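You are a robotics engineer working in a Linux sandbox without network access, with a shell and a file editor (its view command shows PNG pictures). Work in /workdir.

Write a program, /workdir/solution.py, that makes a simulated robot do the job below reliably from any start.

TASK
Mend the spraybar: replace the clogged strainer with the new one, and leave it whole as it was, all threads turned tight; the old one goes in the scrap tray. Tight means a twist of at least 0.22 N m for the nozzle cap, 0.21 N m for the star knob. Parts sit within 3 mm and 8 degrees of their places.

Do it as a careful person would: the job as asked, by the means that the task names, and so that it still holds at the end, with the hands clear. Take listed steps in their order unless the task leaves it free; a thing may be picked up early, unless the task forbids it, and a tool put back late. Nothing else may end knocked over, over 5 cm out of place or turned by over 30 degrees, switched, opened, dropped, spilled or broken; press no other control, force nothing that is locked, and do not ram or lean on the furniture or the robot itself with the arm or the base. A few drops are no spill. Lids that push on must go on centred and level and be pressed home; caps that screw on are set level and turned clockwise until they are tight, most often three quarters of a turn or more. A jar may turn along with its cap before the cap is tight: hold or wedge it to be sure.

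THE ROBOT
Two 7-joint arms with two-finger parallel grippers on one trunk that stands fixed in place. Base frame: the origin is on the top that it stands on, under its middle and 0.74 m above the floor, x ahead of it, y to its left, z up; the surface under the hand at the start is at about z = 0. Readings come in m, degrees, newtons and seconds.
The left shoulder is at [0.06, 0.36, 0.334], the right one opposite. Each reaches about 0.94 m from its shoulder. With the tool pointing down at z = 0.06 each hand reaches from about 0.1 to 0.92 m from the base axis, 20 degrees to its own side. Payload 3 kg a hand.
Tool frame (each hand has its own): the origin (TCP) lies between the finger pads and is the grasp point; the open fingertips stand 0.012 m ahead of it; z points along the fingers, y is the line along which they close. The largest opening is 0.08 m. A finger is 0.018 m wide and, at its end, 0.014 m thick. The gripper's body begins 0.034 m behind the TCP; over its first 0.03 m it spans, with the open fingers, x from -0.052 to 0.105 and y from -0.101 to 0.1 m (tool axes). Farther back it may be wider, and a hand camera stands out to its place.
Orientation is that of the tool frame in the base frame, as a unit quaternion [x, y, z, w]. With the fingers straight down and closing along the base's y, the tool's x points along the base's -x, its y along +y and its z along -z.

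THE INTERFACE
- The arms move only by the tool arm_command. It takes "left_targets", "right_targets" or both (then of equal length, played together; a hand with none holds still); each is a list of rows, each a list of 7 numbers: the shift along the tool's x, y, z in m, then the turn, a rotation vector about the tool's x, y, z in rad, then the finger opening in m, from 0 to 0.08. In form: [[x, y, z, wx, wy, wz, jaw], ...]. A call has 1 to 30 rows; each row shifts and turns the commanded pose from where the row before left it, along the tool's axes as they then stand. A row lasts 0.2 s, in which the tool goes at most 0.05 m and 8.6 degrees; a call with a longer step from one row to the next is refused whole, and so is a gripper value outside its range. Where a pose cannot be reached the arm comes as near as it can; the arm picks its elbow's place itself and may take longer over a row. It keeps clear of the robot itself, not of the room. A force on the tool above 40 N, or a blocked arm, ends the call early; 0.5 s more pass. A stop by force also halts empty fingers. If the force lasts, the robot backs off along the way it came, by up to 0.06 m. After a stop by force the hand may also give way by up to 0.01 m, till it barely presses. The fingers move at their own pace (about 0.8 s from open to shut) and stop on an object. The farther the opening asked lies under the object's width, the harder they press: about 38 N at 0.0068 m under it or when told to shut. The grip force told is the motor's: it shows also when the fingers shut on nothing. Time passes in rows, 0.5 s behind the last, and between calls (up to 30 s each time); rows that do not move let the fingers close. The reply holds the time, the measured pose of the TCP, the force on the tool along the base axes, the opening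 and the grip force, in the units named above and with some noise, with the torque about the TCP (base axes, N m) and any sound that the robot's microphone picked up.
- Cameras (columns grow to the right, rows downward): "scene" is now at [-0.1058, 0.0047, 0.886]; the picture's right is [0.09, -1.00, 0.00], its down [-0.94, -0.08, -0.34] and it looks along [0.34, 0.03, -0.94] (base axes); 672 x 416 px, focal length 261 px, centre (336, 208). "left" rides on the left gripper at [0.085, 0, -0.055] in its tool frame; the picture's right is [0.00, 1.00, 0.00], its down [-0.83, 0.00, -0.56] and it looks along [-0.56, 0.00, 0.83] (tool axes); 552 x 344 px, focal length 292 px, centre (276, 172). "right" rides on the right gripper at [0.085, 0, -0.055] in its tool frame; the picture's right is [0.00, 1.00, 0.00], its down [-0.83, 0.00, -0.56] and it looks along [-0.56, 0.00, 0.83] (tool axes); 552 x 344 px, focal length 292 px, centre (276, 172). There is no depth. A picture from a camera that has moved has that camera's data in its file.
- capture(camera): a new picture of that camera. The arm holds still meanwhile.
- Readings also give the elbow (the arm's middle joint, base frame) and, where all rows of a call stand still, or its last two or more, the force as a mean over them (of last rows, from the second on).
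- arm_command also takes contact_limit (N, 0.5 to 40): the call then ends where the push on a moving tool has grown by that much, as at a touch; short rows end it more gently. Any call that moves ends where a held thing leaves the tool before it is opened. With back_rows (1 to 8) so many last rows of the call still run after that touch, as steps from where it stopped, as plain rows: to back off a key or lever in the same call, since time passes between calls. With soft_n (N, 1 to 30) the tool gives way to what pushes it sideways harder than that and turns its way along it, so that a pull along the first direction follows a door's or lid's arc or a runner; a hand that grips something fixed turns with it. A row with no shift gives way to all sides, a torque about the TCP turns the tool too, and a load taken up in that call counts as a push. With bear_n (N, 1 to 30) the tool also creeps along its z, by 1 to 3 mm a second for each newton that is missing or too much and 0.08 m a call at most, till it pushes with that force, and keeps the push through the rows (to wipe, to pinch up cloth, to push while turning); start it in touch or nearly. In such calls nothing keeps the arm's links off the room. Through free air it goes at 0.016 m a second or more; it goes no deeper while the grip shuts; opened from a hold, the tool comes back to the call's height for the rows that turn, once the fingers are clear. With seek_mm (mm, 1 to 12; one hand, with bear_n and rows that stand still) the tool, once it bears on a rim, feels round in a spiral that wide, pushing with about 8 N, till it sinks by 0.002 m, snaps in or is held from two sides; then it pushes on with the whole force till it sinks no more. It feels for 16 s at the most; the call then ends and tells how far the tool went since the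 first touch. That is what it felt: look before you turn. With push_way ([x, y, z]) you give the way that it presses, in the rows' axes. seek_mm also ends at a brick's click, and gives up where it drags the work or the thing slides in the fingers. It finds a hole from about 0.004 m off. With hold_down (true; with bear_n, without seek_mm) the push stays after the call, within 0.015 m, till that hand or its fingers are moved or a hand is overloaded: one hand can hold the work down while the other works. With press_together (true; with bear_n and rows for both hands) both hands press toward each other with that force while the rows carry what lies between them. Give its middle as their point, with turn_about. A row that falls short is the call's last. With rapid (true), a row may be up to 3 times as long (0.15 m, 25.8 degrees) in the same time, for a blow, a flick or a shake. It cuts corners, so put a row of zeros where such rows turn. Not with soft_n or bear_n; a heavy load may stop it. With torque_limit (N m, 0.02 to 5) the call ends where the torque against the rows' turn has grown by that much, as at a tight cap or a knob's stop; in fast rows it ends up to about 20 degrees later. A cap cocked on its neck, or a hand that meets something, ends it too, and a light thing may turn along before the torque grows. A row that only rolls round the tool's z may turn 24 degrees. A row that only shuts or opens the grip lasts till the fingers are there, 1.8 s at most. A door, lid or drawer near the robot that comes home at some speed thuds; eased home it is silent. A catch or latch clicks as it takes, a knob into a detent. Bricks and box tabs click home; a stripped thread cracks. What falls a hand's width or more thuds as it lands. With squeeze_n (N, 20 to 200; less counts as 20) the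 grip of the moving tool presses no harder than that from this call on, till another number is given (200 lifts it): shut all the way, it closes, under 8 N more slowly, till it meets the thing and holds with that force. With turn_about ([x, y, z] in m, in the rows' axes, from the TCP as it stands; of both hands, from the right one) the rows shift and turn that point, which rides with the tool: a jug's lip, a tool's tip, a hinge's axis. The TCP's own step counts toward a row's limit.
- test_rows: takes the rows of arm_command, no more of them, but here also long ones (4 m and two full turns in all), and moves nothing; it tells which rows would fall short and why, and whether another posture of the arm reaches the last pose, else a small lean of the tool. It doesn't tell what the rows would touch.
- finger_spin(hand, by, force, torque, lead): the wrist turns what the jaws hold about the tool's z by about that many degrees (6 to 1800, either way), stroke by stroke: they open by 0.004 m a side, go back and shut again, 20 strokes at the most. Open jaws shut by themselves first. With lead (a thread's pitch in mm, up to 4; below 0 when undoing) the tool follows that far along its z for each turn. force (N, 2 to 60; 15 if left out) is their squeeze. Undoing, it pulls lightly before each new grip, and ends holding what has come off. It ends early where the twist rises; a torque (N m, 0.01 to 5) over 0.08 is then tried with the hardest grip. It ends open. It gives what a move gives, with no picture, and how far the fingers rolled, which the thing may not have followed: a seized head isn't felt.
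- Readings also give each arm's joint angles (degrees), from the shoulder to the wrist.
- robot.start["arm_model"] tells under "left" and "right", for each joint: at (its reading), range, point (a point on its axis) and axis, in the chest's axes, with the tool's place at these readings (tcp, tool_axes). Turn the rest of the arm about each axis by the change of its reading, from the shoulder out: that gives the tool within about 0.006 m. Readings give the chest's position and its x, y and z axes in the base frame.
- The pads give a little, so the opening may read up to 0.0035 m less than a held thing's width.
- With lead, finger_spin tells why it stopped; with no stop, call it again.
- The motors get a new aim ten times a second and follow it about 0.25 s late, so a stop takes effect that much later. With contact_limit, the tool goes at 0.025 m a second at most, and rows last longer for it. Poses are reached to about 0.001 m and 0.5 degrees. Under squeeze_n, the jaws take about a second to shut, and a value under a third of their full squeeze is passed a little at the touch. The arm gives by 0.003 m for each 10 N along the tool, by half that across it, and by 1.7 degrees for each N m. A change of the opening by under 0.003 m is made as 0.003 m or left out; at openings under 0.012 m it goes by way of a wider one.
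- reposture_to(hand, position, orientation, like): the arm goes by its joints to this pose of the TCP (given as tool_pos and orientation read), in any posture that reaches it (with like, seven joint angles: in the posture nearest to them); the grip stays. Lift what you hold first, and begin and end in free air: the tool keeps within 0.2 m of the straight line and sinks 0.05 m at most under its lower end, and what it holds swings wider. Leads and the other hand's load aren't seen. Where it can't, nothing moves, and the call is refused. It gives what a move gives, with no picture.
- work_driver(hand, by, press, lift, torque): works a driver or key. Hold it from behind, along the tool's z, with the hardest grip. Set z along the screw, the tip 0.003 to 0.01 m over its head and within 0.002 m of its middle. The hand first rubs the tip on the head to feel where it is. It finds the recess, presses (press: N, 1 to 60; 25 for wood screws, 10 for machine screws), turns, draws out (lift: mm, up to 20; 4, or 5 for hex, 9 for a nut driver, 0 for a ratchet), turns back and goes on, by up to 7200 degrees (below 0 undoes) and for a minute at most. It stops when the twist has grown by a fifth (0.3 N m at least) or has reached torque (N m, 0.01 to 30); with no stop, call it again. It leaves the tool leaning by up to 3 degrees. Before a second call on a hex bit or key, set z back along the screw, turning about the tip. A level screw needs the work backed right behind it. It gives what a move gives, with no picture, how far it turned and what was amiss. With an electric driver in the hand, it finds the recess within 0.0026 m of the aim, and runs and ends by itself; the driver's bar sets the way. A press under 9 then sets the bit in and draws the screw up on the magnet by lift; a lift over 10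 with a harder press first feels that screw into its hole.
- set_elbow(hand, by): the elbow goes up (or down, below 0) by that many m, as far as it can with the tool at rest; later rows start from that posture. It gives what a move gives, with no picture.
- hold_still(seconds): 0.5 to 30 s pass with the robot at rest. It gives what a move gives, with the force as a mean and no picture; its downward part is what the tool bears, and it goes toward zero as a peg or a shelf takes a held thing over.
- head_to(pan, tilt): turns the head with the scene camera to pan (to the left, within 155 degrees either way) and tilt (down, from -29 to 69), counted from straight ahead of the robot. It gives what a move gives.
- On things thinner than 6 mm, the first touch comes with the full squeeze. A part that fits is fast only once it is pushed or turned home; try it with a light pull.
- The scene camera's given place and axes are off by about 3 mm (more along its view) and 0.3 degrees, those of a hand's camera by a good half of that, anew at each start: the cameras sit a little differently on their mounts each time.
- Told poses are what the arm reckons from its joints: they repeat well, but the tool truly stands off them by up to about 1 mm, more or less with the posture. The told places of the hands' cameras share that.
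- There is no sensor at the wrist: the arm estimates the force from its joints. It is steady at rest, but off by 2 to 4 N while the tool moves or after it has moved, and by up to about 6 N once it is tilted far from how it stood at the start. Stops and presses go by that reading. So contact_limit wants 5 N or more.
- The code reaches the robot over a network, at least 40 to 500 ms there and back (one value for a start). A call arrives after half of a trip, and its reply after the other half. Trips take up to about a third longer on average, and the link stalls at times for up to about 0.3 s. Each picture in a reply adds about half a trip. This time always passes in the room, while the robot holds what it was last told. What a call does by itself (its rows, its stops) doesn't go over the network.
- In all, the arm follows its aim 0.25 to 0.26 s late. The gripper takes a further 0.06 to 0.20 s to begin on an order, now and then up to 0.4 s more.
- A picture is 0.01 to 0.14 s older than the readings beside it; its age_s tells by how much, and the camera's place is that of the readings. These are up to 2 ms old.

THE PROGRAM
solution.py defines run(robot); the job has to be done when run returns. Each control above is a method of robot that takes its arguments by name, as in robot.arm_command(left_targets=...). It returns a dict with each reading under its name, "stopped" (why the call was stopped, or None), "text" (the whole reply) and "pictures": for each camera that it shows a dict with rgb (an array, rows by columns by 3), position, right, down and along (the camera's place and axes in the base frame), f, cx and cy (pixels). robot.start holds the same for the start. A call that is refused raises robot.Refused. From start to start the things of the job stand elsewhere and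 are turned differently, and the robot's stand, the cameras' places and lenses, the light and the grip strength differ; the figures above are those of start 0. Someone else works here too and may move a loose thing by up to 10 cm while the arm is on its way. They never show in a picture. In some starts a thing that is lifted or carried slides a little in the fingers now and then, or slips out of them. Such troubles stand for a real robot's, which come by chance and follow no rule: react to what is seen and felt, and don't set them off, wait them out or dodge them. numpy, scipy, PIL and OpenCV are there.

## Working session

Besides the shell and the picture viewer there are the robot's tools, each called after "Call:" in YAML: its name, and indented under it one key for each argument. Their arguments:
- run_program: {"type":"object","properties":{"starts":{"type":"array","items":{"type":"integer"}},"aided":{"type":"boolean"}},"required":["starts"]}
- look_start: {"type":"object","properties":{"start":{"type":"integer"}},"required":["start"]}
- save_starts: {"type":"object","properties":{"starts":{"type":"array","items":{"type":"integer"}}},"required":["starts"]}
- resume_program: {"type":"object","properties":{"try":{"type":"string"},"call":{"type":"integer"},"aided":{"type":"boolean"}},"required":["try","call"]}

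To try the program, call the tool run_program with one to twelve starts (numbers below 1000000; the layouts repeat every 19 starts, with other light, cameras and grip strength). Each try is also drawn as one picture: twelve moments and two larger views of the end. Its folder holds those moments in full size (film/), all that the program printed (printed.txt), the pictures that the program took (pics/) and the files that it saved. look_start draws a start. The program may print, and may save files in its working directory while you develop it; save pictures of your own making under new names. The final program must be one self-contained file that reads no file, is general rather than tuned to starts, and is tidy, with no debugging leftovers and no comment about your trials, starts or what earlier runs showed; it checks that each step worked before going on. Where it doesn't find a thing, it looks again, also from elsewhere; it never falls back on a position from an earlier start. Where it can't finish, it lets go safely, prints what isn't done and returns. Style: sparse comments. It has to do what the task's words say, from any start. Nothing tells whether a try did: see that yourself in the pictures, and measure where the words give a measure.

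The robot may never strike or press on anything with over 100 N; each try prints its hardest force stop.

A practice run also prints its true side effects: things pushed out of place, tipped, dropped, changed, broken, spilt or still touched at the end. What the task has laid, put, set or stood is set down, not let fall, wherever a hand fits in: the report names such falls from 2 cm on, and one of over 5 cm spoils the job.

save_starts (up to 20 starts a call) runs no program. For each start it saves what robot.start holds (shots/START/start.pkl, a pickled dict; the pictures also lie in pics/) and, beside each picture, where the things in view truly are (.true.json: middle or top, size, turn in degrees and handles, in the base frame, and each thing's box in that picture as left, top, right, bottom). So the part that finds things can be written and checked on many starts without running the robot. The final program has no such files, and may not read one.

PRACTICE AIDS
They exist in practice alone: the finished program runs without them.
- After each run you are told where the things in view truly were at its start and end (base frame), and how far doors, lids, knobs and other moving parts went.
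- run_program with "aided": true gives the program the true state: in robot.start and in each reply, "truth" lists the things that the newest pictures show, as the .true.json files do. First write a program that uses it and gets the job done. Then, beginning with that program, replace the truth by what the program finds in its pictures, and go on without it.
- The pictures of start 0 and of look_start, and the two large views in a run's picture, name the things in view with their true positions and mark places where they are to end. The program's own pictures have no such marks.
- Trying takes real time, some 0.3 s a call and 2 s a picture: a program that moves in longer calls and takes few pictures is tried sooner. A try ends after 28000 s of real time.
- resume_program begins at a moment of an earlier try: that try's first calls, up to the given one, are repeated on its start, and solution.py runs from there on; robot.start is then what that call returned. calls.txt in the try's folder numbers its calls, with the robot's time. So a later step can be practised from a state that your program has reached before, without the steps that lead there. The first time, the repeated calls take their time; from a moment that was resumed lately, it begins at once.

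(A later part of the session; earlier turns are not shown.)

View /workdir/pics/m0.png

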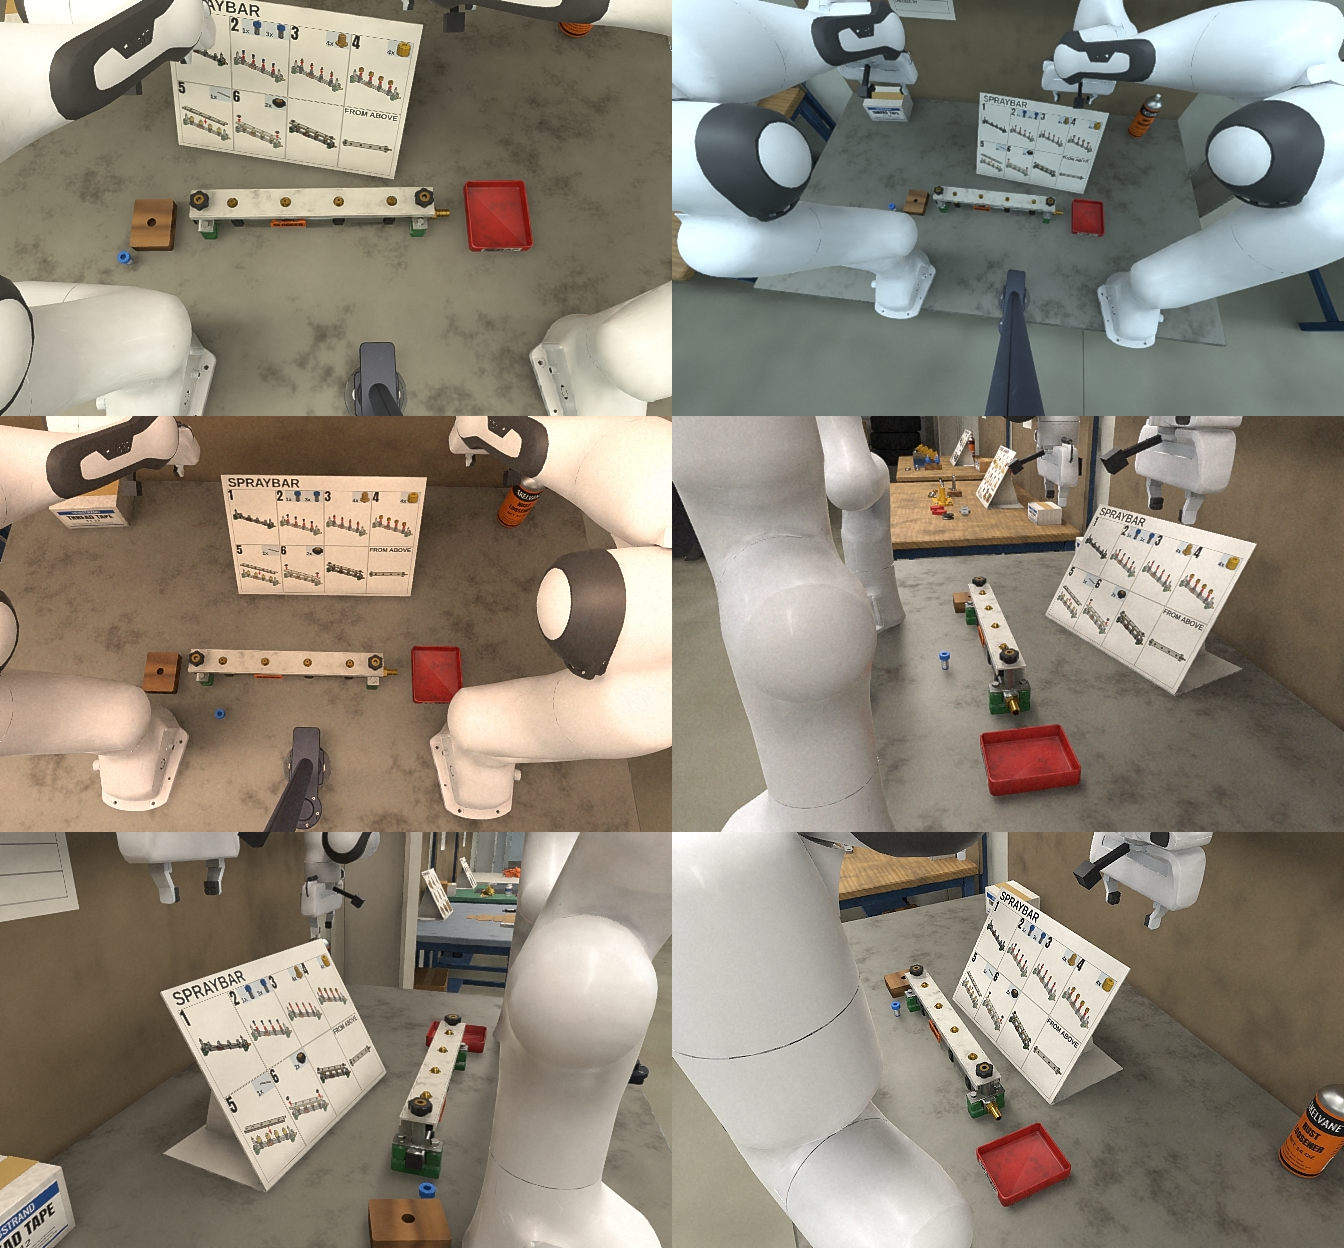

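View /workdir/pics/m1.png

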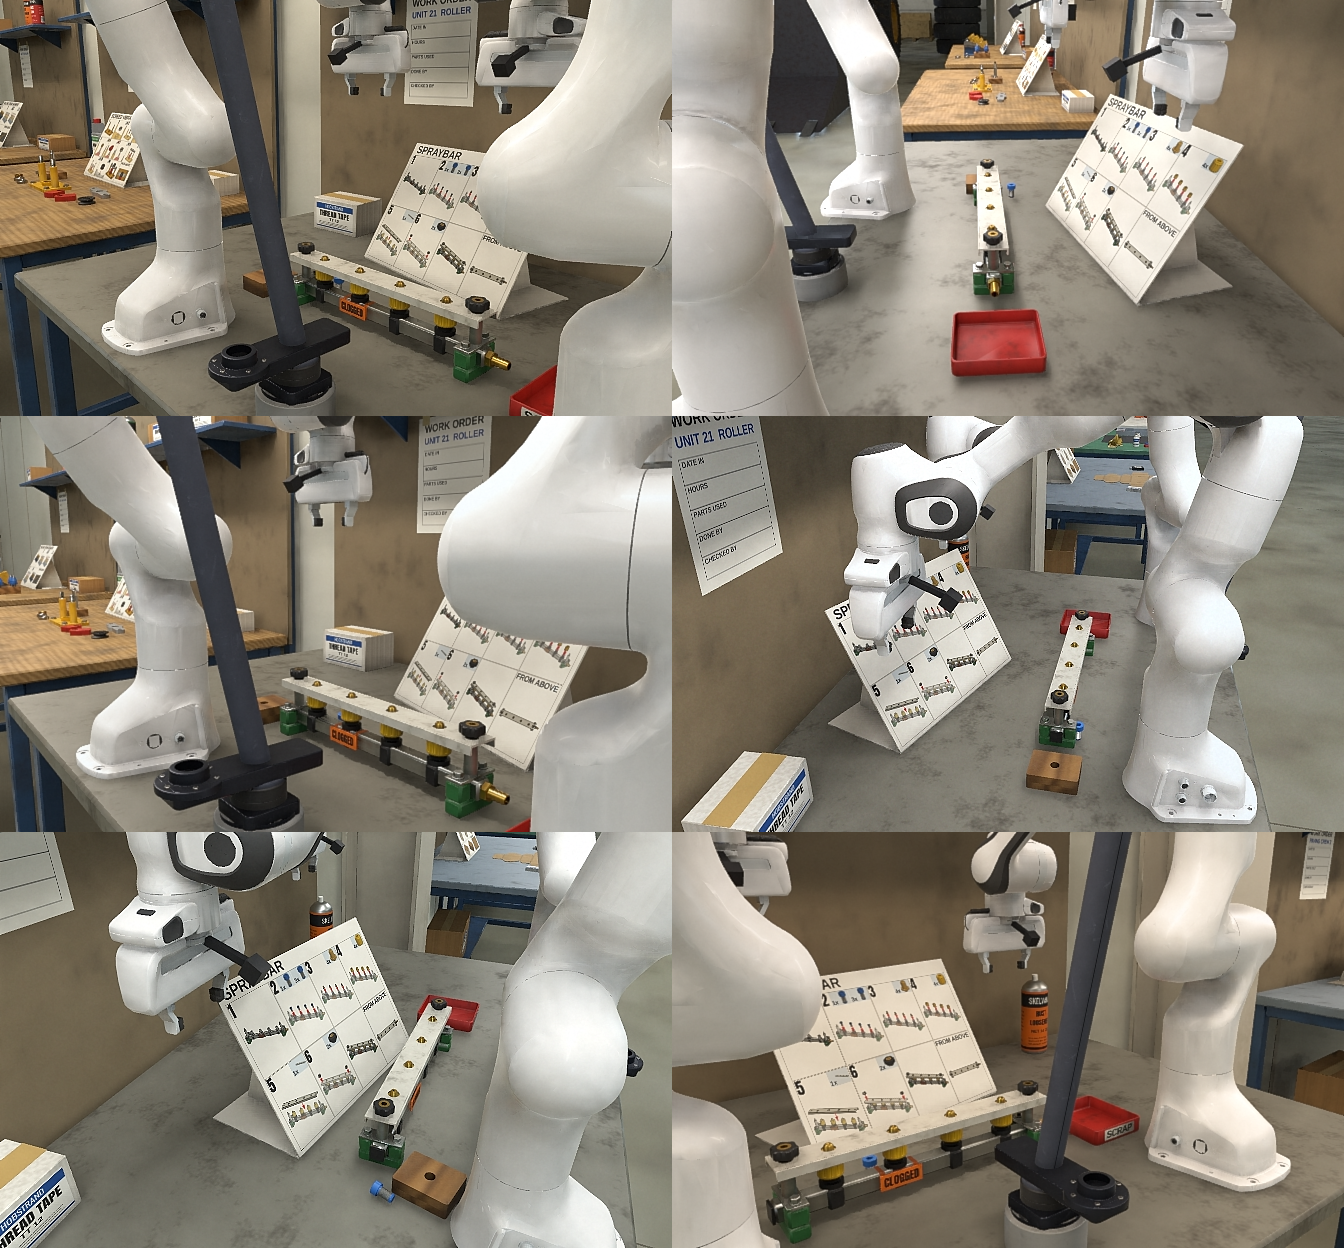

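View /workdir/pics/m2.png

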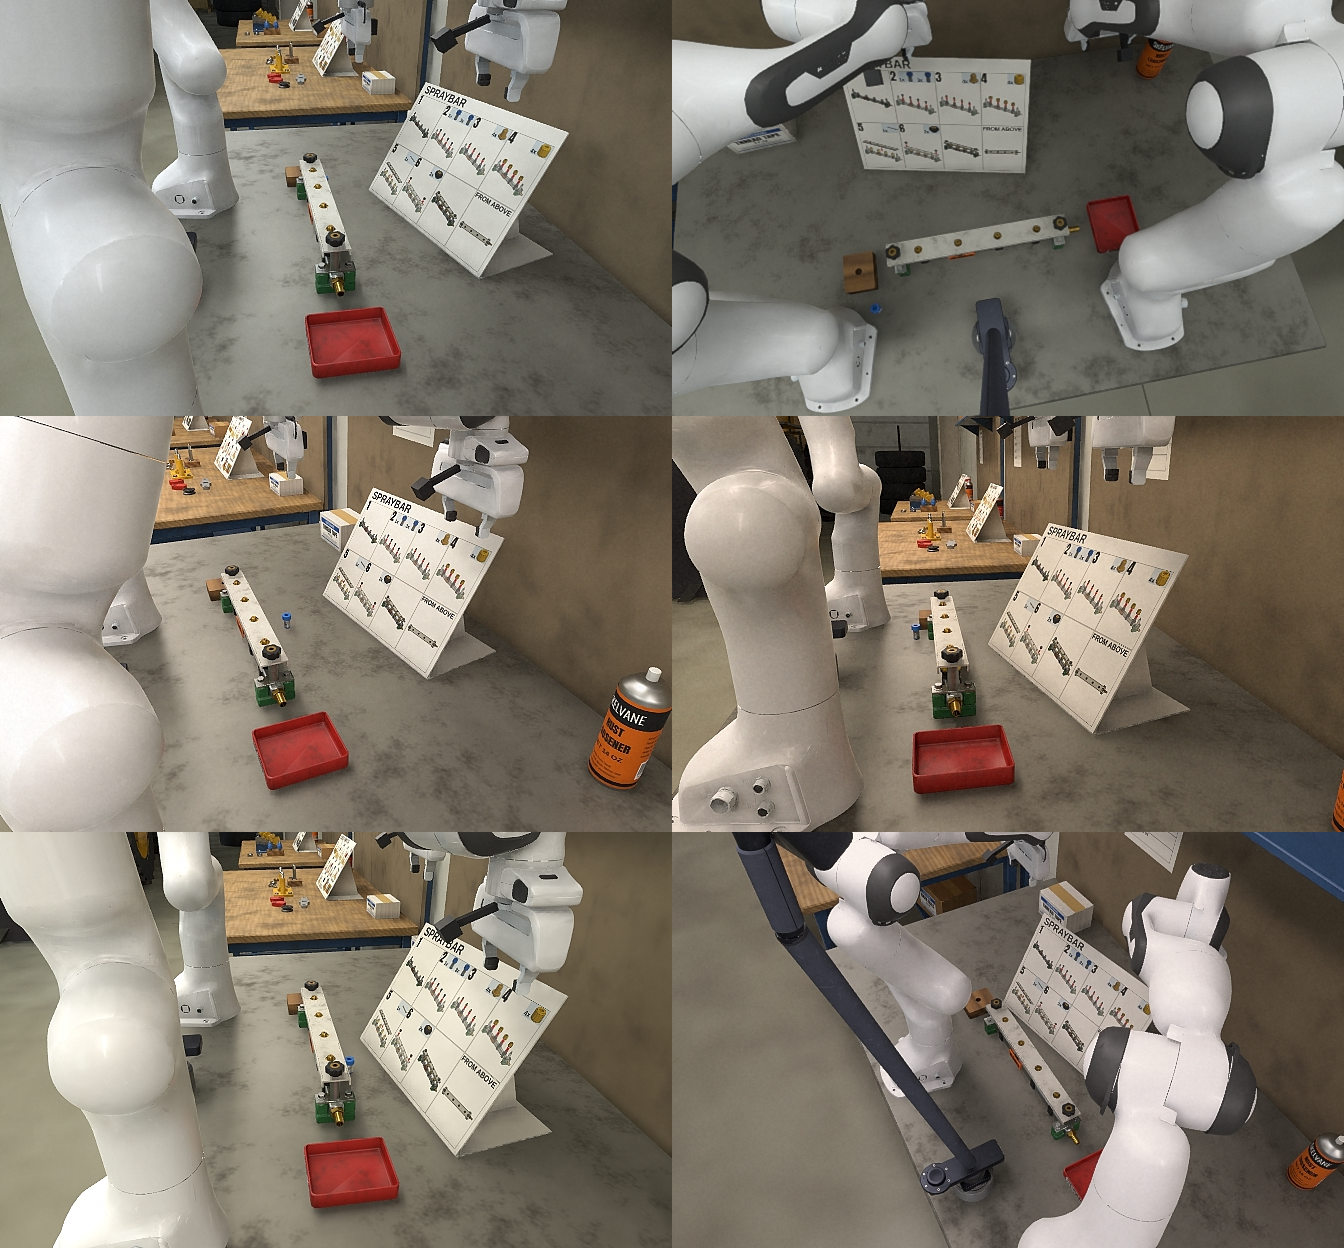

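```bash
mkdir -p /workdir/dev; cd /workdir; cat > dev/base.py <<'EOF'
import numpy as np, pickle, json
from scipy.spatial.transform import Rotation as Rot

def down(yaw=0.0, tilt=0.0):
    return Rot.from_euler('z', yaw, degrees=True).as_matrix() @ np.diag([-1., 1, -1]) @ Rot.from_euler('y', tilt, degrees=True).as_matrix()

class Bot:
    def __init__(s, robot):
        s.r = robot; s.last = robot.start; s.jaw = {h: robot.start[h + '_opening'] for h in ('left', 'right')}; s.n = 0
    def pose(s, h):
        return np.array(s.last[h + '_tool_pos']), Rot.from_quat(s.last[h + '_orientation']).as_matrix()
    def rows(s, h, p, R, jaw=None, step=0.045, ang=8):
        p0, R0 = s.pose(h)
        jaw = min(0.08, s.jaw[h] if jaw is None else jaw)
        w = Rot.from_matrix(R0.T @ R).as_rotvec()
        n = max(1, int(np.ceil(max(np.linalg.norm(p - p0) / step, np.degrees(np.linalg.norm(w)) / ang))))
        out = []
        for i in range(n):
            Ri = R0 @ Rot.from_rotvec(w * i / n).as_matrix()
            out.append([*(Ri.T @ (p - p0) / n), *(w / n), jaw])
        s.jaw[h] = jaw
        return [[float(v) for v in r] for r in out]
    def go(s, h, p, R=None, jaw=None, step=0.045, **kw):
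        p = np.array(p, float)
        if R is None: R = s.pose(h)[1]
        rows = s.rows(h, p, R, jaw, step)
        for i in range(0, len(rows), 30):
            s.last = s.r.arm_command(**{h + '_targets': rows[i:i + 30]}, **kw)
            if s.last['stopped']: print('stopped', s.last['stopped']); break
        q, Q = s.pose(h)
        print(h, 'go', p.round(4), 'err', ((q - p) * 1000).round(1), 'ang %.1f' % np.degrees(Rot.from_matrix(Q.T @ R).magnitude()), s.last[h + '_joint angles'], 'F', s.last[h + '_wrist_force'], 'T', s.last[h + '_wrist_torque'], 'op', s.last[h + '_opening'], s.last[h + '_finger_force'], 't', s.last['t'])
        return s.last
    def snap(s, cam, tag=''):
        r = s.r.capture(camera=cam)
        s.last = r
        pickle.dump(r, open('snap%02d_%s.pkl' % (s.n, tag), 'wb')); s.n += 1
        return r
EOF
cat dev/base.py > solution.py; cat >> solution.py <<'EOF'

def run(robot):
    b = Bot(robot)
    print(robot.start.get('truth'))
    r = b.go('right', [0.55, -0.1, 0.40], down(0))
    print(r['text']); print(r.keys(), r['pictures'].keys())
    b.go('right', [0.33, -0.1, 0.40], down(0))
    b.go('right', [0.33, 0.1, 0.36], down(0))
    r = b.snap('right'); print(r['text']); print(r.keys()); print(r.get('truth'))
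    b.go('right', [0.33, 0.145, 0.16], down(0))
    r = b.snap('right'); print(r.get('truth'))
    b.go('right', [0.33, 0.288, 0.15], down(0))
    r = b.snap('right'); print(r.get('truth'))
    b.go('right', [0.33, 0.145, 0.25], down(0))
    b.go('right', [0.33, 0.145, 0.25], down(0, -25))
    r = b.snap('right'); print(r.get('truth'))
    b.go('right', [0.28, 0.145, 0.14], down(0, -25))
    r = b.snap('right'); print(r.get('truth'))
    b.go('right', [0.33, 0.05, 0.25], down(0, -25))
    b.go('right', [0.40, 0.05, 0.22], down(0, -25))
    r = b.snap('right'); print(r.get('truth'))
    b.go('right', [0.42, 0.2, 0.22], down(0, -25))
    r = b.snap('right'); print(r.get('truth'))
    b.go('right', [0.3, 0.2, 0.22], down(0, 0))
    b.go('right', [0.24, 0.1, 0.22], down(60, 0))
    r = b.snap('right'); print(r.get('truth'))
    b.go('right', [0.21, 0.078, 0.07], down(60, 0))
    r = b.snap('right'); print(r.get('truth'))
    b.go('right', [0.21, 0.078, 0.25], down(60, 0))
EOF
```

```text
(no output)
```

Call:
run_program:
  starts: [4]
  aided: true

```text
start 4: the program crashed; ended at 5 s after 4 calls; force stops 0; side effects: none; picture: runs/003_start4/film.png
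truly, at the start (base frame, m): new strainer middle [0.21, 0.078, 0.017], turned 91.0 degrees; brass tip middle [0.31, 0.145, 0.09], turned -90.0 degrees; brass tip middle [0.31, 0.055, 0.09], turned -90.0 degrees; brass tip middle [0.31, -0.035, 0.09], turned -90.0 degrees; nozzle guard middle [0.31, 0.1, 0.089], turned -90.0 degrees; star knob middle [0.31, 0.288, 0.105], turned -90.0 degrees; star knob middle [0.31, -0.088, 0.105], turned -90.0 degrees; scrap tray top [0.31, -0.235, 0.004], turned -90.0 degrees; leaflet middle [0.635, 0.126, 0.133], turned -71.0 degrees; strainer block middle [0.3, 0.39, 0.015], turned -90.0 degrees; scrap tray middle [0.31, -0.235, 0.014], turned -90.0 degrees
truly, at the end (base frame, m): brass tip middle [0.31, 0.235, 0.09], turned -90.0 degrees; new strainer middle [0.21, 0.078, 0.017], turned 91.0 degrees; brass tip middle [0.31, 0.145, 0.09], turned -90.0 degrees; brass tip middle [0.31, 0.055, 0.09], turned -90.0 degrees; brass tip middle [0.31, -0.035, 0.09], turned -90.0 degrees; nozzle guard middle [0.31, 0.1, 0.089], turned -90.0 degrees; nozzle cap middle [0.31, 0.235, 0.075], turned -90.0 degrees; nozzle cap middle [0.31, 0.145, 0.075], turned -90.0 degrees; nozzle cap middle [0.31, 0.055, 0.075], turned -90.0 degrees; nozzle cap middle [0.31, -0.035, 0.075], turned -90.0 degrees; star knob middle [0.31, 0.288, 0.105], turned -90.0 degrees; star knob middle [0.31, -0.088, 0.105], turned -90.0 degrees; scrap tray top [0.31, -0.235, 0.004], turned -90.0 degrees; leaflet middle [0.635, 0.126, 0.133], turned -71.0 degrees; strainer block middle [0.3, 0.39, 0.015], turned -90.0 degrees
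: [0.31, 0.145, 0.09], 'size': [0.021, 0.021, 0.024], 'yaw': -90.0, 'tilt': 0, 'foot_top_z': [0.078, 0.102]}, {'name': 'brass tip', 'centre': [0.31, 0.055, 0.09], 'size': [0.021, 0.021, 0.024], 'yaw': -90.0, 'tilt': 0, 'foot_top_z': [0.078, 0.102]}, {'name': 'brass tip', 'centre': [0.31, -0.035, 0.09], 'size': [0.021, 0.021, 0.024], 'yaw': -90.0, 'tilt': 0, 'foot_top_z': [0.078, 0.102]}, {'name': 'nozzle guard', 'centre': [0.31, 0.1, 0.089], 'size': [0.412, 0.05, 0.013], 'yaw': -90.0, 'tilt': 0, 'foot_top_z': [0.083, 0.096]}, {'name': 'nozzle cap', 'centre': [0.31, 0.235, 0.075], 'size': [0.034, 0.034, 0.029], 'yaw': -90.0, 'tilt': 0, 'foot_top_z': [0.061, 0.09]}, {'name': 'nozzle cap', 'centre': [0.31, 0.145, 0.075], 'size': [0.034, 0.034, 0.029], 'yaw': -90.0, 'tilt': 0, 'foot_top_z': [0.061, 0.09]}, {'name': 'nozzle cap', 'centre': [0.31, 0.055, 0.075], 'size': [0.034, 0.034, 0.029], 'yaw': -90.0, 'tilt': 0, 'foot_top_z': [0.061, 0.09]}, {'name': 'nozzle cap', 'centre': [0.31, -0.035, 0.075], 'size': [0.034, 0.034, 0.029], 'yaw': -90.0, 'tilt': 0, 'foot_top_z': [0.061, 0.09]}, {'name': 'star knob', 'centre': [0.31, 0.288, 0.105], 'size': [0.032, 0.032, 0.018], 'yaw': -90.0, 'tilt': 0, 'foot_top_z': [0.096, 0.114]}, {'name': 'star knob', 'centre': [0.31, -0.088, 0.105], 'size': [0.032, 0.032, 0.018], 'yaw': -90.0, 'tilt': 0, 'foot_top_z': [0.096, 0.114]}, {'name': 'scrap tray', 'top': [0.31, -0.235, 0.004], 'size': [0.1, 0.12], 'yaw': -90.0}, {'name': 'leaflet', 'centre': [0.635, 0.126, 0.133], 'size': [0.42, 0.193, 0.265], 'yaw': -71.0, 'tilt': 0, 'foot_top_z': [0.0, 0.265]}, {'name': 'strainer block', 'centre': [0.3, 0.39, 0.015], 'size': [0.07, 0.09, 0.03], 'yaw': -90.0, 'tilt': 0, 'foot_top_z': [0.0, 0.03]}]
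Traceback (most recent call last):
  File "solution.py", line 47, in run
    b.go('right', [0.33, 0.145, 0.16], down(0))
    ~~~~^^^^^^^^^^^^^^^^^^^^^^^^^^^^^^^^^^^^^^^
  File "solution.py", line 26, in go
    rows = s.rows(h, p, R, jaw, step)
  File "solution.py", line 13, in rows
    p0, R0 = s.pose(h)
             ~~~~~~^^^
  File "solution.py", line 11, in pose
    return np.array(s.last[h + '_tool_pos']), Rot.from_quat(s.last[h + '_orientation']).as_matrix()
                    ~~~~~~^^^^^^^^^^^^^^^^^
KeyError: 'right_tool_pos'
```

```bash
cd /workdir; ls -R runs/003_start4 | head -40; cut -c1-400 runs/003_start4/printed.txt | head -70; cat runs/003_start4/calls.txt
```

```text
runs/003_start4:
calls.txt
film
film.png
pics
printed.txt
snap00_.pkl
solution.py

runs/003_start4/film:
00_0s.png
01_0s.png
02_0s.png
03_0s.png
04_0s.png
05_0s.png
06_5s.png
07_5s.png
08_5s.png
09_5s.png
10_5s.png
11_5s.png

runs/003_start4/pics:
000_left.json
000_left.png
000_right.json
000_right.png
000_scene.json
000_scene.png
004_right.json
004_right.png
[{'name': 'new strainer', 'centre': [0.21, 0.078, 0.017], 'size': [0.021, 0.021, 0.034], 'yaw': 91.0, 'tilt': 0, 'foot_top_z': [0.0, 0.034]}, {'name': 'brass tip', 'centre': [0.31, 0.145, 0.09], 'size': [0.021, 0.021, 0.024], 'yaw': -90.0, 'tilt': 0, 'foot_top_z': [0.078, 0.102]}, {'name': 'brass tip', 'centre': [0.31, 0.055, 0.09], 'size': [0.021, 0.021, 0.024], 'yaw': -90.0, 'tilt': 0, 'foot_top
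right go [ 0.55 -0.1   0.4 ] err [-0.5  0.8  0.2] ang 0.3 [20.6, -1.1, 7.4, 109.7, 0.0, 71.4, 28.2] F [0.1, -2.3, -2.0] T [0.23, -0.03, -0.1] op 0.08 0.0 t 1.0
t: 1.0
left_tool_pos: [0.4851, 0.2789, 0.2987]
left_orientation: [0.001, 1.0, 0.0, 0.0]
left_wrist_force: [-0.4, 0.5, -0.2]
left_wrist_torque: [-0.06, 0.01, 0.01]
left_opening: 0.08
left_finger_force: 0.1
left_joint angles: [7.1, -17.5, 3.6, 142.8, 1.3, 54.7, 9.7]
left_elbow: [0.043, 0.3571, 0.66]
right_tool_pos: [0.5495, -0.0992, 0.4002]
right_orientation: [0.002, 1.0, -0.001, 0.001]
right_wrist_force: [0.1, -2.3, -2.0]
right_wrist_torque: [0.23, -0.03, -0.1]
right_opening: 0.08
right_finger_force: 0.0
right_joint angles: [20.6, -1.1, 7.4, 109.7, 0.0, 71.4, 28.2]
right_elbow: [0.1271, -0.323, 0.6519]
right joints allow a turn about the tool's z of: [90.0, -230.0]
chest position: [0.0001, -0.0, 0.334]
chest axes: [[1.0, 0.0, 0.0], [0.0, 1.0, 0.0], [0.0, 0.0, 1.0]]
dict_keys(['stopped', 'text', 't', 'left_tool_pos', 'left_orientation', 'left_wrist_force', 'left_wrist_torque', 'left_opening', 'left_finger_force', 'left_joint angles', 'left_elbow', 'right_tool_pos', 'right_orientation', 'right_wrist_force', 'right_wrist_torque', 'right_opening', 'right_finger_force', 'right_joint angles', 'right_elbow', "right joints allow a turn about the tool's z of", 'chest
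right go [ 0.33 -0.1   0.4 ] err [ 0.2 -1.7 -0.3] ang 0.3 [27.3, -34.6, 13.6, 140.8, 8.2, 73.0, 36.0] F [2.2, -1.0, -0.4] T [0.02, 0.31, 0.11] op 0.08 0.0 t 2.9
right go [0.33 0.1  0.36] err [-0.7  1.1 -0.6] ang 0.3 [29.1, -4.1, 30.0, 118.6, 2.3, 65.0, 57.8] F [0.1, -1.7, -0.2] T [0.08, -0.1, 0.02] op 0.08 0.1 t 4.8
taken
dict_keys(['stopped', 'text', 'taken', 'truth', 'pictures'])
[{'name': 'brass tip', 'centre': [0.31, 0.235, 0.09], 'size': [0.021, 0.021, 0.024], 'yaw': -90.0, 'tilt': 0, 'foot_top_z': [0.078, 0.102]}, {'name': 'new strainer', 'centre': [0.21, 0.078, 0.017], 'size': [0.021, 0.021, 0.034], 'yaw': 91.0, 'tilt': 0, 'foot_top_z': [0.0, 0.034]}, {'name': 'brass tip', 'centre': [0.31, 0.145, 0.09], 'size': [0.021, 0.021, 0.024], 'yaw': -90.0, 'tilt': 0, 'foot_top
Traceback (most recent call last):
  File "solution.py", line 47, in run
    b.go('right', [0.33, 0.145, 0.16], down(0))
    ~~~~^^^^^^^^^^^^^^^^^^^^^^^^^^^^^^^^^^^^^^^
  File "solution.py", line 26, in go
    rows = s.rows(h, p, R, jaw, step)
  File "solution.py", line 13, in rows
    p0, R0 = s.pose(h)
             ~~~~~~^^^
  File "solution.py", line 11, in pose
    return np.array(s.last[h + '_tool_pos']), Rot.from_quat(s.last[h + '_orientation']).as_matrix()
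                    ~~~~~~^^^^^^^^^^^^^^^^^
KeyError: 'right_tool_pos'
1 1.0 s arm_command
2 2.9 s arm_command
3 4.8 s arm_command
4 5.0 s capture
```

```bash
cd /workdir; cat > dev/base.py <<'EOF'
import numpy as np, pickle, json
from scipy.spatial.transform import Rotation as Rot

def down(yaw=0.0, tilt=0.0):
    return Rot.from_euler('z', yaw, degrees=True).as_matrix() @ np.diag([-1., 1, -1]) @ Rot.from_euler('y', tilt, degrees=True).as_matrix()

class Bot:
    def __init__(s, robot):
        s.r = robot; s.last = robot.start; s.jaw = {h: robot.start[h + '_opening'] for h in ('left', 'right')}; s.n = 0
        s.cmd = {h: s.pose(h) for h in ('left', 'right')}
    def pose(s, h):
        return np.array(s.last[h + '_tool_pos']), Rot.from_quat(s.last[h + '_orientation']).as_matrix()
    def rows(s, h, p, R, jaw=None, step=0.045, ang=8):
        p0, R0 = s.cmd[h]
        jaw = min(0.08, s.jaw[h] if jaw is None else jaw)
        w = Rot.from_matrix(R0.T @ R).as_rotvec()
        n = max(1, int(np.ceil(max(np.linalg.norm(p - p0) / step, np.degrees(np.linalg.norm(w)) / ang))))
        out = []
        for i in range(n):
            Ri = R0 @ Rot.from_rotvec(w * i / n).as_matrix()
            out.append([*(Ri.T @ (p - p0) / n), *(w / n), jaw])
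        s.jaw[h] = jaw
        return [[float(v) for v in r] for r in out]
    def show(s, h, what):
        q, Q = s.pose(h); p, R = s.cmd[h]
        print(h, what, 'at', q.round(4), 'err', ((q - p) * 1000).round(1), 'ang', np.degrees(Rot.from_matrix(Q @ R.T).as_rotvec()).round(1), s.last[h + '_joint angles'], 'F', s.last[h + '_wrist_force'], 'T', s.last[h + '_wrist_torque'], 'op', s.last[h + '_opening'], s.last[h + '_finger_force'], 't', s.last['t'])
        extra = [l for l in s.last['text'].split('\n') if not l.startswith(('t:', 'left_', 'right_', 'chest', 'head pan', 'left joints', 'right joints'))]
        if extra: print('     ', extra)
    def go(s, h, p, R=None, jaw=None, step=0.045, extra=0, **kw):
        p = np.array(p, float)
        if R is None: R = s.cmd[h][1]
        rows = s.rows(h, p, R, jaw, step)
        rows += [[0, 0, 0, 0, 0, 0, s.jaw[h]]] * extra
        for i in range(0, len(rows), 30):
            s.last = s.r.arm_command(**{h + '_targets': rows[i:i + 30]}, **kw)
            if s.last['stopped']: break
        s.cmd[h] = (p, R)
        s.show(h, 'go')
        if s.last['stopped'] or 'bear_n' in kw or 'soft_n' in kw: s.cmd[h] = s.pose(h)
        return s.last
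    def grip(s, h, jaw, **kw):
        return s.go(h, s.cmd[h][0], None, jaw, **kw)
    def spin(s, h, **kw):
        s.last = s.r.finger_spin(hand=h, **kw)
        s.show(h, 'spin %s' % kw)
        s.cmd[h] = s.pose(h); s.jaw[h] = s.last[h + '_opening']
        return s.last
    def snap(s, cam, tag='', names=()):
        r = s.r.capture(camera=cam)
        r['state'] = {k: v for k, v in s.last.items() if k not in ('pictures', 'truth')}
        pickle.dump(r, open('snap%02d_%s.pkl' % (s.n, tag), 'wb')); s.n += 1
        print('snap', s.n - 1, tag, [(t['name'], t.get('centre'), t['yaw'], t.get('tilt')) for t in r.get('truth', []) if t['name'] in names])
        return r
EOF
cat dev/base.py > solution.py; cat >> solution.py <<'EOF'

def run(robot):
    b = Bot(robot)
    r = b.go('right', [0.55, -0.1, 0.40], down(0))
    b.go('right', [0.33, -0.1, 0.40], down(0))
    b.go('right', [0.33, 0.1, 0.36], down(0))
    r = b.snap('right')
    b.go('right', [0.31, 0.145, 0.14], down(0))
    r = b.snap('right')
    b.go('right', [0.31, 0.288, 0.14], down(0))
    r = b.snap('right')
    b.go('right', [0.33, 0.145, 0.25], down(0))
    b.go('right', [0.33, 0.145, 0.25], down(0, -25))
    r = b.snap('right')
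    b.go('right', [0.27, 0.145, 0.125], down(0, -25))
    r = b.snap('right')
    b.go('right', [0.33, 0.05, 0.25], down(0, -25))
    b.go('right', [0.43, 0.02, 0.25], down(0, -25))
    r = b.snap('right')
    b.go('right', [0.46, 0.15, 0.25], down(0, -25))
    r = b.snap('right')
    b.go('right', [0.3, 0.2, 0.22], down(0, 0))
    b.go('right', [0.24, 0.1, 0.22], down(60, 0))
    r = b.snap('right')
    b.go('right', [0.21, 0.078, 0.09], down(60, 0))
    r = b.snap('right')
    b.go('right', [0.21, 0.078, 0.25], down(60, 0))
EOF
cat > dev/mont.py <<'EOF'
import sys
from PIL import Image, ImageDraw
out=sys.argv[1]; cols=int(sys.argv[2]); sc=float(sys.argv[3]); fs=sys.argv[4:]
ims=[Image.open(f).convert('RGB') for f in fs]
w=int(max(i.width for i in ims)*sc); h=int(max(i.height for i in ims)*sc)
M=Image.new('RGB',(w*cols,h*((len(ims)+cols-1)//cols)))
for k,(im,f) in enumerate(zip(ims,fs)):
    im=im.resize((int(im.width*sc),int(im.height*sc)),Image.LANCZOS)
    ImageDraw.Draw(im).text((3,3),'/'.join(f.split('/')[-3:]),fill=(255,255,0))
    M.paste(im,((k%cols)*w,(k//cols)*h))
M.save(out)
EOF
```

```text
(no output)
```

Call:
run_program:
  starts: [4]
  aided: true

```text
start 4: the program ran to its end; ended at 31 s after 24 calls; force stops 2, the hardest at 44 N; side effects: none; picture: runs/004_start4/film.png
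truly, at the start (base frame, m): new strainer middle [0.21, 0.078, 0.017], turned 91.0 degrees; brass tip middle [0.31, 0.145, 0.09], turned -90.0 degrees; brass tip middle [0.31, 0.055, 0.09], turned -90.0 degrees; brass tip middle [0.31, -0.035, 0.09], turned -90.0 degrees; nozzle guard middle [0.31, 0.1, 0.089], turned -90.0 degrees; star knob middle [0.31, 0.288, 0.105], turned -90.0 degrees; star knob middle [0.31, -0.088, 0.105], turned -90.0 degrees; scrap tray top [0.31, -0.235, 0.004], turned -90.0 degrees; leaflet middle [0.635, 0.126, 0.133], turned -71.0 degrees; strainer block middle [0.3, 0.39, 0.015], turned -90.0 degrees; scrap tray middle [0.31, -0.235, 0.014], turned -90.0 degrees
truly, at the end (base frame, m): brass tip middle [0.31, 0.235, 0.09], turned -90.0 degrees; new strainer middle [0.21, 0.078, 0.017], turned 91.0 degrees; brass tip middle [0.31, 0.145, 0.09], turned -90.0 degrees; brass tip middle [0.31, 0.055, 0.09], turned -90.0 degrees; brass tip middle [0.31, -0.035, 0.09], turned -90.0 degrees; nozzle guard middle [0.31, 0.1, 0.089], turned -90.0 degrees; nozzle cap middle [0.31, 0.235, 0.075], turned -90.0 degrees; nozzle cap middle [0.31, 0.145, 0.075], turned -90.0 degrees; nozzle cap middle [0.31, 0.055, 0.075], turned -90.0 degrees; nozzle cap middle [0.31, -0.035, 0.075], turned -90.0 degrees; star knob middle [0.31, 0.288, 0.105], turned -90.0 degrees; star knob middle [0.31, -0.088, 0.105], turned -90.0 degrees; scrap tray top [0.31, -0.235, 0.004], turned -90.0 degrees; leaflet middle [0.635, 0.126, 0.133], turned -71.0 degrees; strainer block middle [0.3, 0.39, 0.015], turned -90.0 degrees; scrap tray middle [0.31, -0.235, 0.014], turned -90.0 degrees
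0.1224] err [18.5 83.6 -2.6] ang [ 0.5 -0.3 -0. ] [60.0, 30.0, 13.1, 111.9, -49.9, 41.1, 110.4] F [0.7, -4.1, 3.0] T [0.21, 0.02, 0.27] op 0.0798 0.1 t 14.9
      ['stops so far: 1, the hardest at 40 N', 'stopped in row 4 (right hand): the force on the tool passed its limit at 40 N (the readings are from after the stop); the commanded pose is now the measured one']
snap 4  []
right go at [0.3293 0.0518 0.2505] err [-0.7  1.8  0.5] ang [ 0.  -0.3 -0.2] [48.6, -6.9, 12.1, 143.0, -36.0, 36.4, 89.0] F [0.7, -2.8, -0.7] T [0.02, 0.03, 0.19] op 0.08 0.1 t 17.7
      ['stops so far: 1, the hardest at 40 N']
right go at [0.4282 0.0216 0.25  ] err [-1.8  1.6  0. ] ang [-0.1 -0.1 -0.2] [42.1, -1.8, 6.1, 138.4, -37.0, 31.6, 78.4] F [-0.3, -0.6, -0.6] T [-0.16, -0.08, 0.14] op 0.08 0.0 t 19.7
      ['stops so far: 1, the hardest at 40 N']
snap 5  []
right go at [0.4546 0.1296 0.2501] err [ -5.4 -20.4   0.1] ang [-0.1 -0.1 -0.2] [45.4, 13.9, 9.3, 117.3, -36.7, 39.7, 81.1] F [0.6, -1.7, -0.8] T [-0.07, -0.08, 0.12] op 0.08 0.0 t 22.1
      ['right hand out of reach, approached as far as the arm can: row 3 (row 3: the arm would meet the other arm; short by 0.021 m and 0.0 degrees)', 'stops so far: 1, the hardest at 40 N']
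snap 6  []
right go at [0.4446 0.1327 0.2482] err [144.6 -67.3  28.2] ang [ -0.3 -23.5  -0.1] [45.4, 13.8, 10.1, 117.3, -34.7, 40.6, 80.2] F [0.4, 0.3, -1.0] T [-0.22, -0.02, 0.05] op 0.08 0.0 t 23.2
      ['right hand out of reach, approached as far as the arm can: row 1 (row 1: the arm would meet the other arm; short by 0.032 m and 5.0 degrees)', 'stops so far: 1, the hardest at 40 N']
right go at [0.3891 0.0332 0.2245] err [149.1 -66.8   4.5] ang [ -0.3 -23.5   0.2] [39.8, -1.0, 12.4, 140.9, -37.6, 30.9, 23.2] F [0.7, -0.6, -0.8] T [-0.2, 0.21, 0.14] op 0.08 0.1 t 25.5
      ['stops so far: 1, the hardest at 40 N']
snap 7  []
right go at [0.4123 0.0112 0.1004] err [202.3 -66.8  10.4] ang [ -0.2 -23.   -0. ] [39.3, 17.1, 5.2, 137.7, -65.3, 19.2, 45.4] F [0.2, -1.3, 2.5] T [-0.14, 0.28, 0.19] op 0.08 0.0 t 27.6
      ['stops so far: 2, the hardest at 44 N', 'stopped in row 4 (right hand): the force on the tool passed its limit at 44 N (the readings are from after the stop); the commanded pose is now the measured one']
snap 8  []
right go at [0.2101 0.0806 0.249 ] err [ 0.1  2.6 -1. ] ang [ 0.  -0.3 -0.1] [45.0, -8.4, 26.2, 140.6, 4.7, 47.0, 7.8] F [-0.5, -1.6, 1.0] T [0.06, -0.02, 0.04] op 0.08 0.1 t 30.5
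      ['stops so far: 2, the hardest at 44 N']
```

```bash
cd /workdir; cut -c1-260 runs/004_start4/printed.txt | head -14; ls runs/004_start4/pics/*.png; python3 dev/mont.py pics/a.png 2 1.25 $(ls runs/004_start4/pics/*_right.png | sed -n '2,7p')
```

```text
right go at [ 0.5496 -0.0998  0.4003] err [-0.4  0.2  0.3] ang [-0.1 -0.1 -0.2] [20.6, -1.1, 7.3, 109.7, 0.1, 71.4, 28.2] F [0.4, -2.4, -1.5] T [0.24, 0.0, -0.12] op 0.08 0.0 t 1.0
right go at [ 0.3302 -0.0998  0.3995] err [ 0.2  0.2 -0.5] ang [ 0.1  0.  -0.2] [27.3, -34.3, 13.8, 140.6, 8.1, 73.0, 36.6] F [2.2, -1.1, -0.3] T [0.01, 0.3, 0.1] op 0.08 0.1 t 3.5
right go at [0.3304 0.1    0.3602] err [0.4 0.  0.2] ang [ 0.1 -0.1 -0.2] [29.0, -4.2, 29.9, 118.6, 2.3, 64.9, 58.1] F [0.9, -1.7, 1.9] T [-0.01, 0.11, 0.19] op 0.08 0.0 t 5.9
snap 0  []
right go at [0.3101 0.1446 0.1394] err [ 0.1 -0.4 -0.6] ang [-0.1  0.  -0.2] [36.0, 21.4, 27.6, 124.1, -16.1, 37.9, 74.9] F [1.5, -0.1, 0.8] T [-0.04, 0.22, 0.04] op 0.08 0.0 t 8.1
snap 1  []
right go at [0.3105 0.2879 0.1398] err [ 0.5 -0.1 -0.2] ang [-0.3  0.  -0.2] [48.9, 41.1, 24.2, 91.3, -20.0, 52.2, 80.4] F [0.4, -2.5, 0.2] T [0.07, -0.02, 0.0] op 0.08 0.0 t 9.9
snap 2  []
right go at [0.319  0.2288 0.1859] err [-11.   83.8 -64.1] ang [ 0.  -0.1 -0.2] [42.3, 28.4, 26.5, 105.0, -16.1, 50.3, 76.7] F [1.2, -0.8, -1.9] T [0.03, 0.24, -0.01] op 0.08 0.1 t 11.6
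      ['right hand out of reach, approached as far as the arm can: row 3 (row 3: the arm would meet the other arm; short by 0.033 m and 0.0 degrees)']
right go at [0.3187 0.2283 0.1859] err [-11.3  83.3 -64.1] ang [ 0.2 -0.3  0. ] [56.4, 24.5, 15.0, 110.7, -44.3, 45.2, 101.7] F [-0.5, -0.9, -0.9] T [-0.12, -0.03, 0.06] op 0.08 0.1 t 13.3
snap 3  []
right go at [0.2885 0.2286 0.1224] err [18.5 83.6 -2.6] ang [ 0.5 -0.3 -0. ] [60.0, 30.0, 13.1, 111.9, -49.9, 41.1, 110.4] F [0.7, -4.1, 3.0] T [0.21, 0.02, 0.27] op 0.0798 0.1 t 14.9
      ['stops so far: 1, the hardest at 40 N', 'stopped in row 4 (right hand): the force on the tool passed its limit at 40 N (the readings are from after the stop); the commanded pose is now the measured one']
runs/004_start4/pics/000_left.png
runs/004_start4/pics/000_right.png
runs/004_start4/pics/000_scene.png
runs/004_start4/pics/005_right.png
runs/004_start4/pics/007_right.png
runs/004_start4/pics/009_right.png
runs/004_start4/pics/013_right.png
runs/004_start4/pics/015_right.png
runs/004_start4/pics/019_right.png
runs/004_start4/pics/021_right.png
runs/004_start4/pics/025_right.png
runs/004_start4/pics/027_right.png
```

View /workdir/pics/a.png

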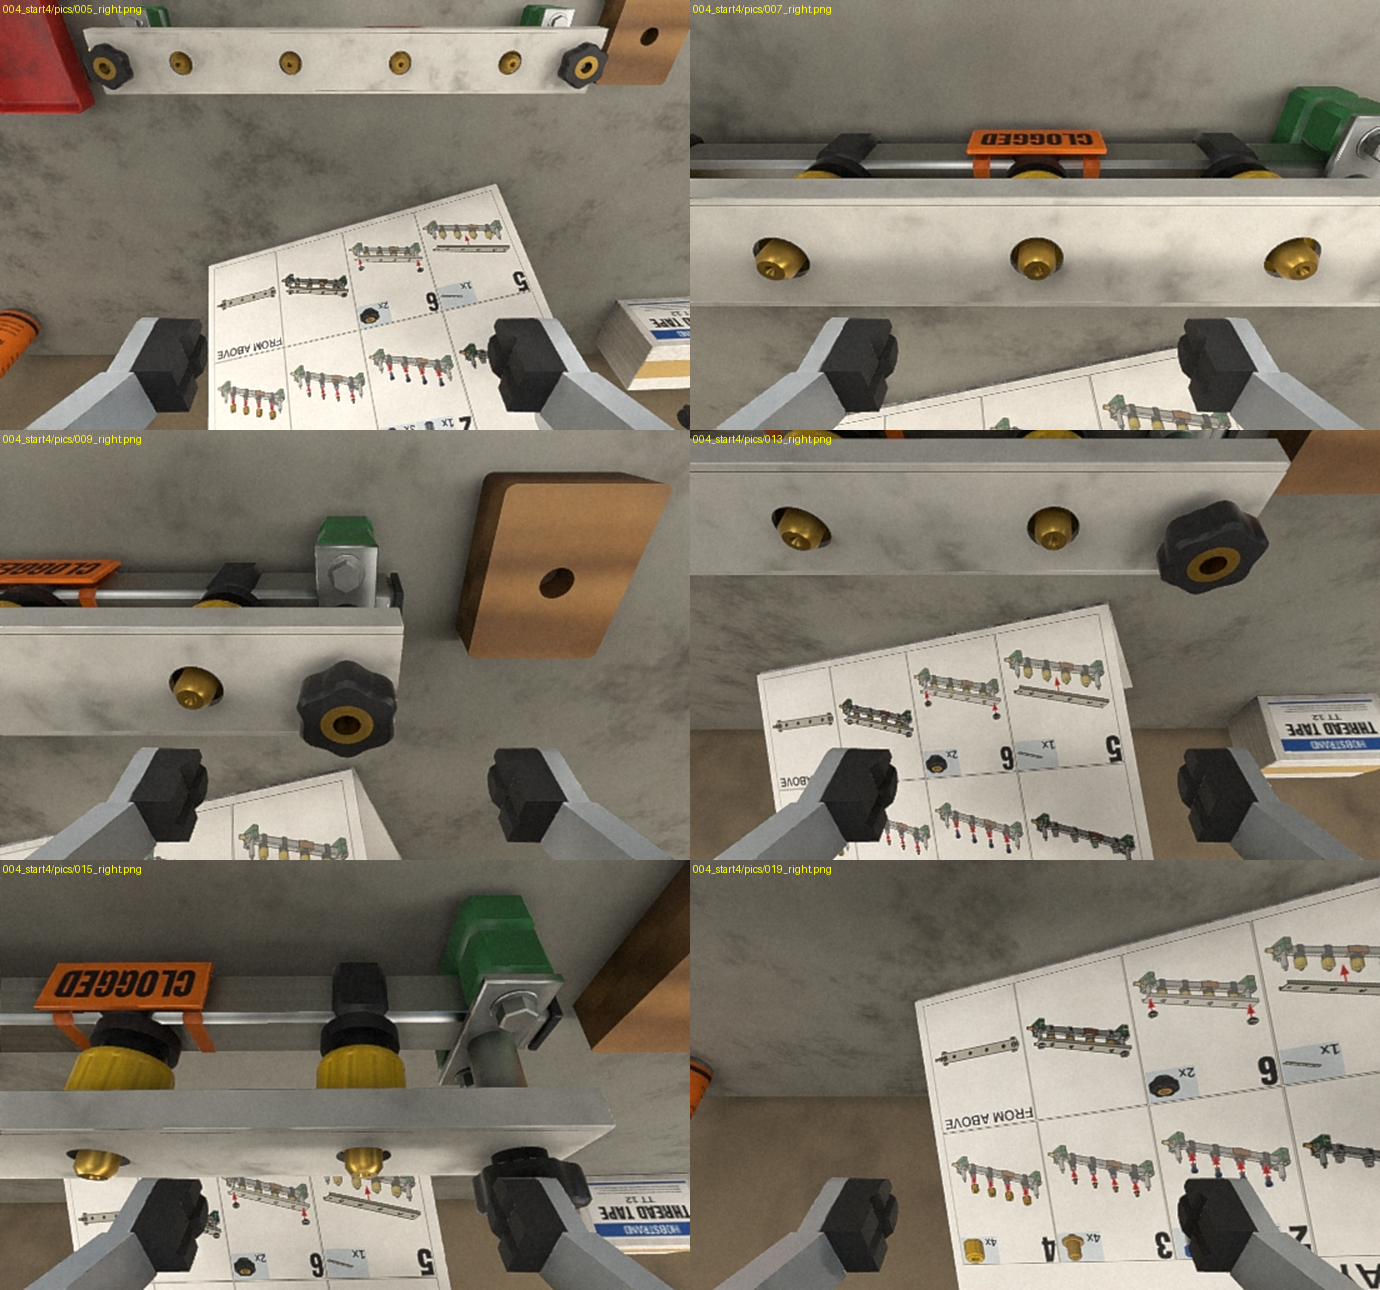

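```bash
cd /workdir; cat dev/base.py > solution.py; cat >> solution.py <<'EOF'

def run(robot):
    b = Bot(robot)
    N = ('star knob',)
    b.go('left', [0.48, 0.28, 0.42], down(0))
    b.go('left', [0.25, 0.75, 0.42], down(60))
    b.go('right', [0.55, -0.1, 0.40], down(0))
    b.go('right', [0.31, 0.1, 0.36], down(45))
    b.go('right', [0.31, 0.288, 0.15], down(90), jaw=0.05)
    b.snap('right', 'knob', N)
    b.go('right', [0.31, 0.288, 0.110], down(90))
    b.snap('right', 'knob', N)
    b.grip('right', 0.0, squeeze_n=40)
    b.snap('right', 'knob', N)
    for i in range(4):
        r = b.spin('right', by=-540, force=30, torque=1.0, lead=-1.25)
        b.snap('right', 'knob', N)
        if r['right_finger_force'] > 5: break
    p, R = b.cmd['right']
    b.go('right', p + [0, 0, 0.03])
    b.snap('right', 'knob', N)
    b.snap('scene', 'knob', N)
EOF
```

```text
(no output)
```

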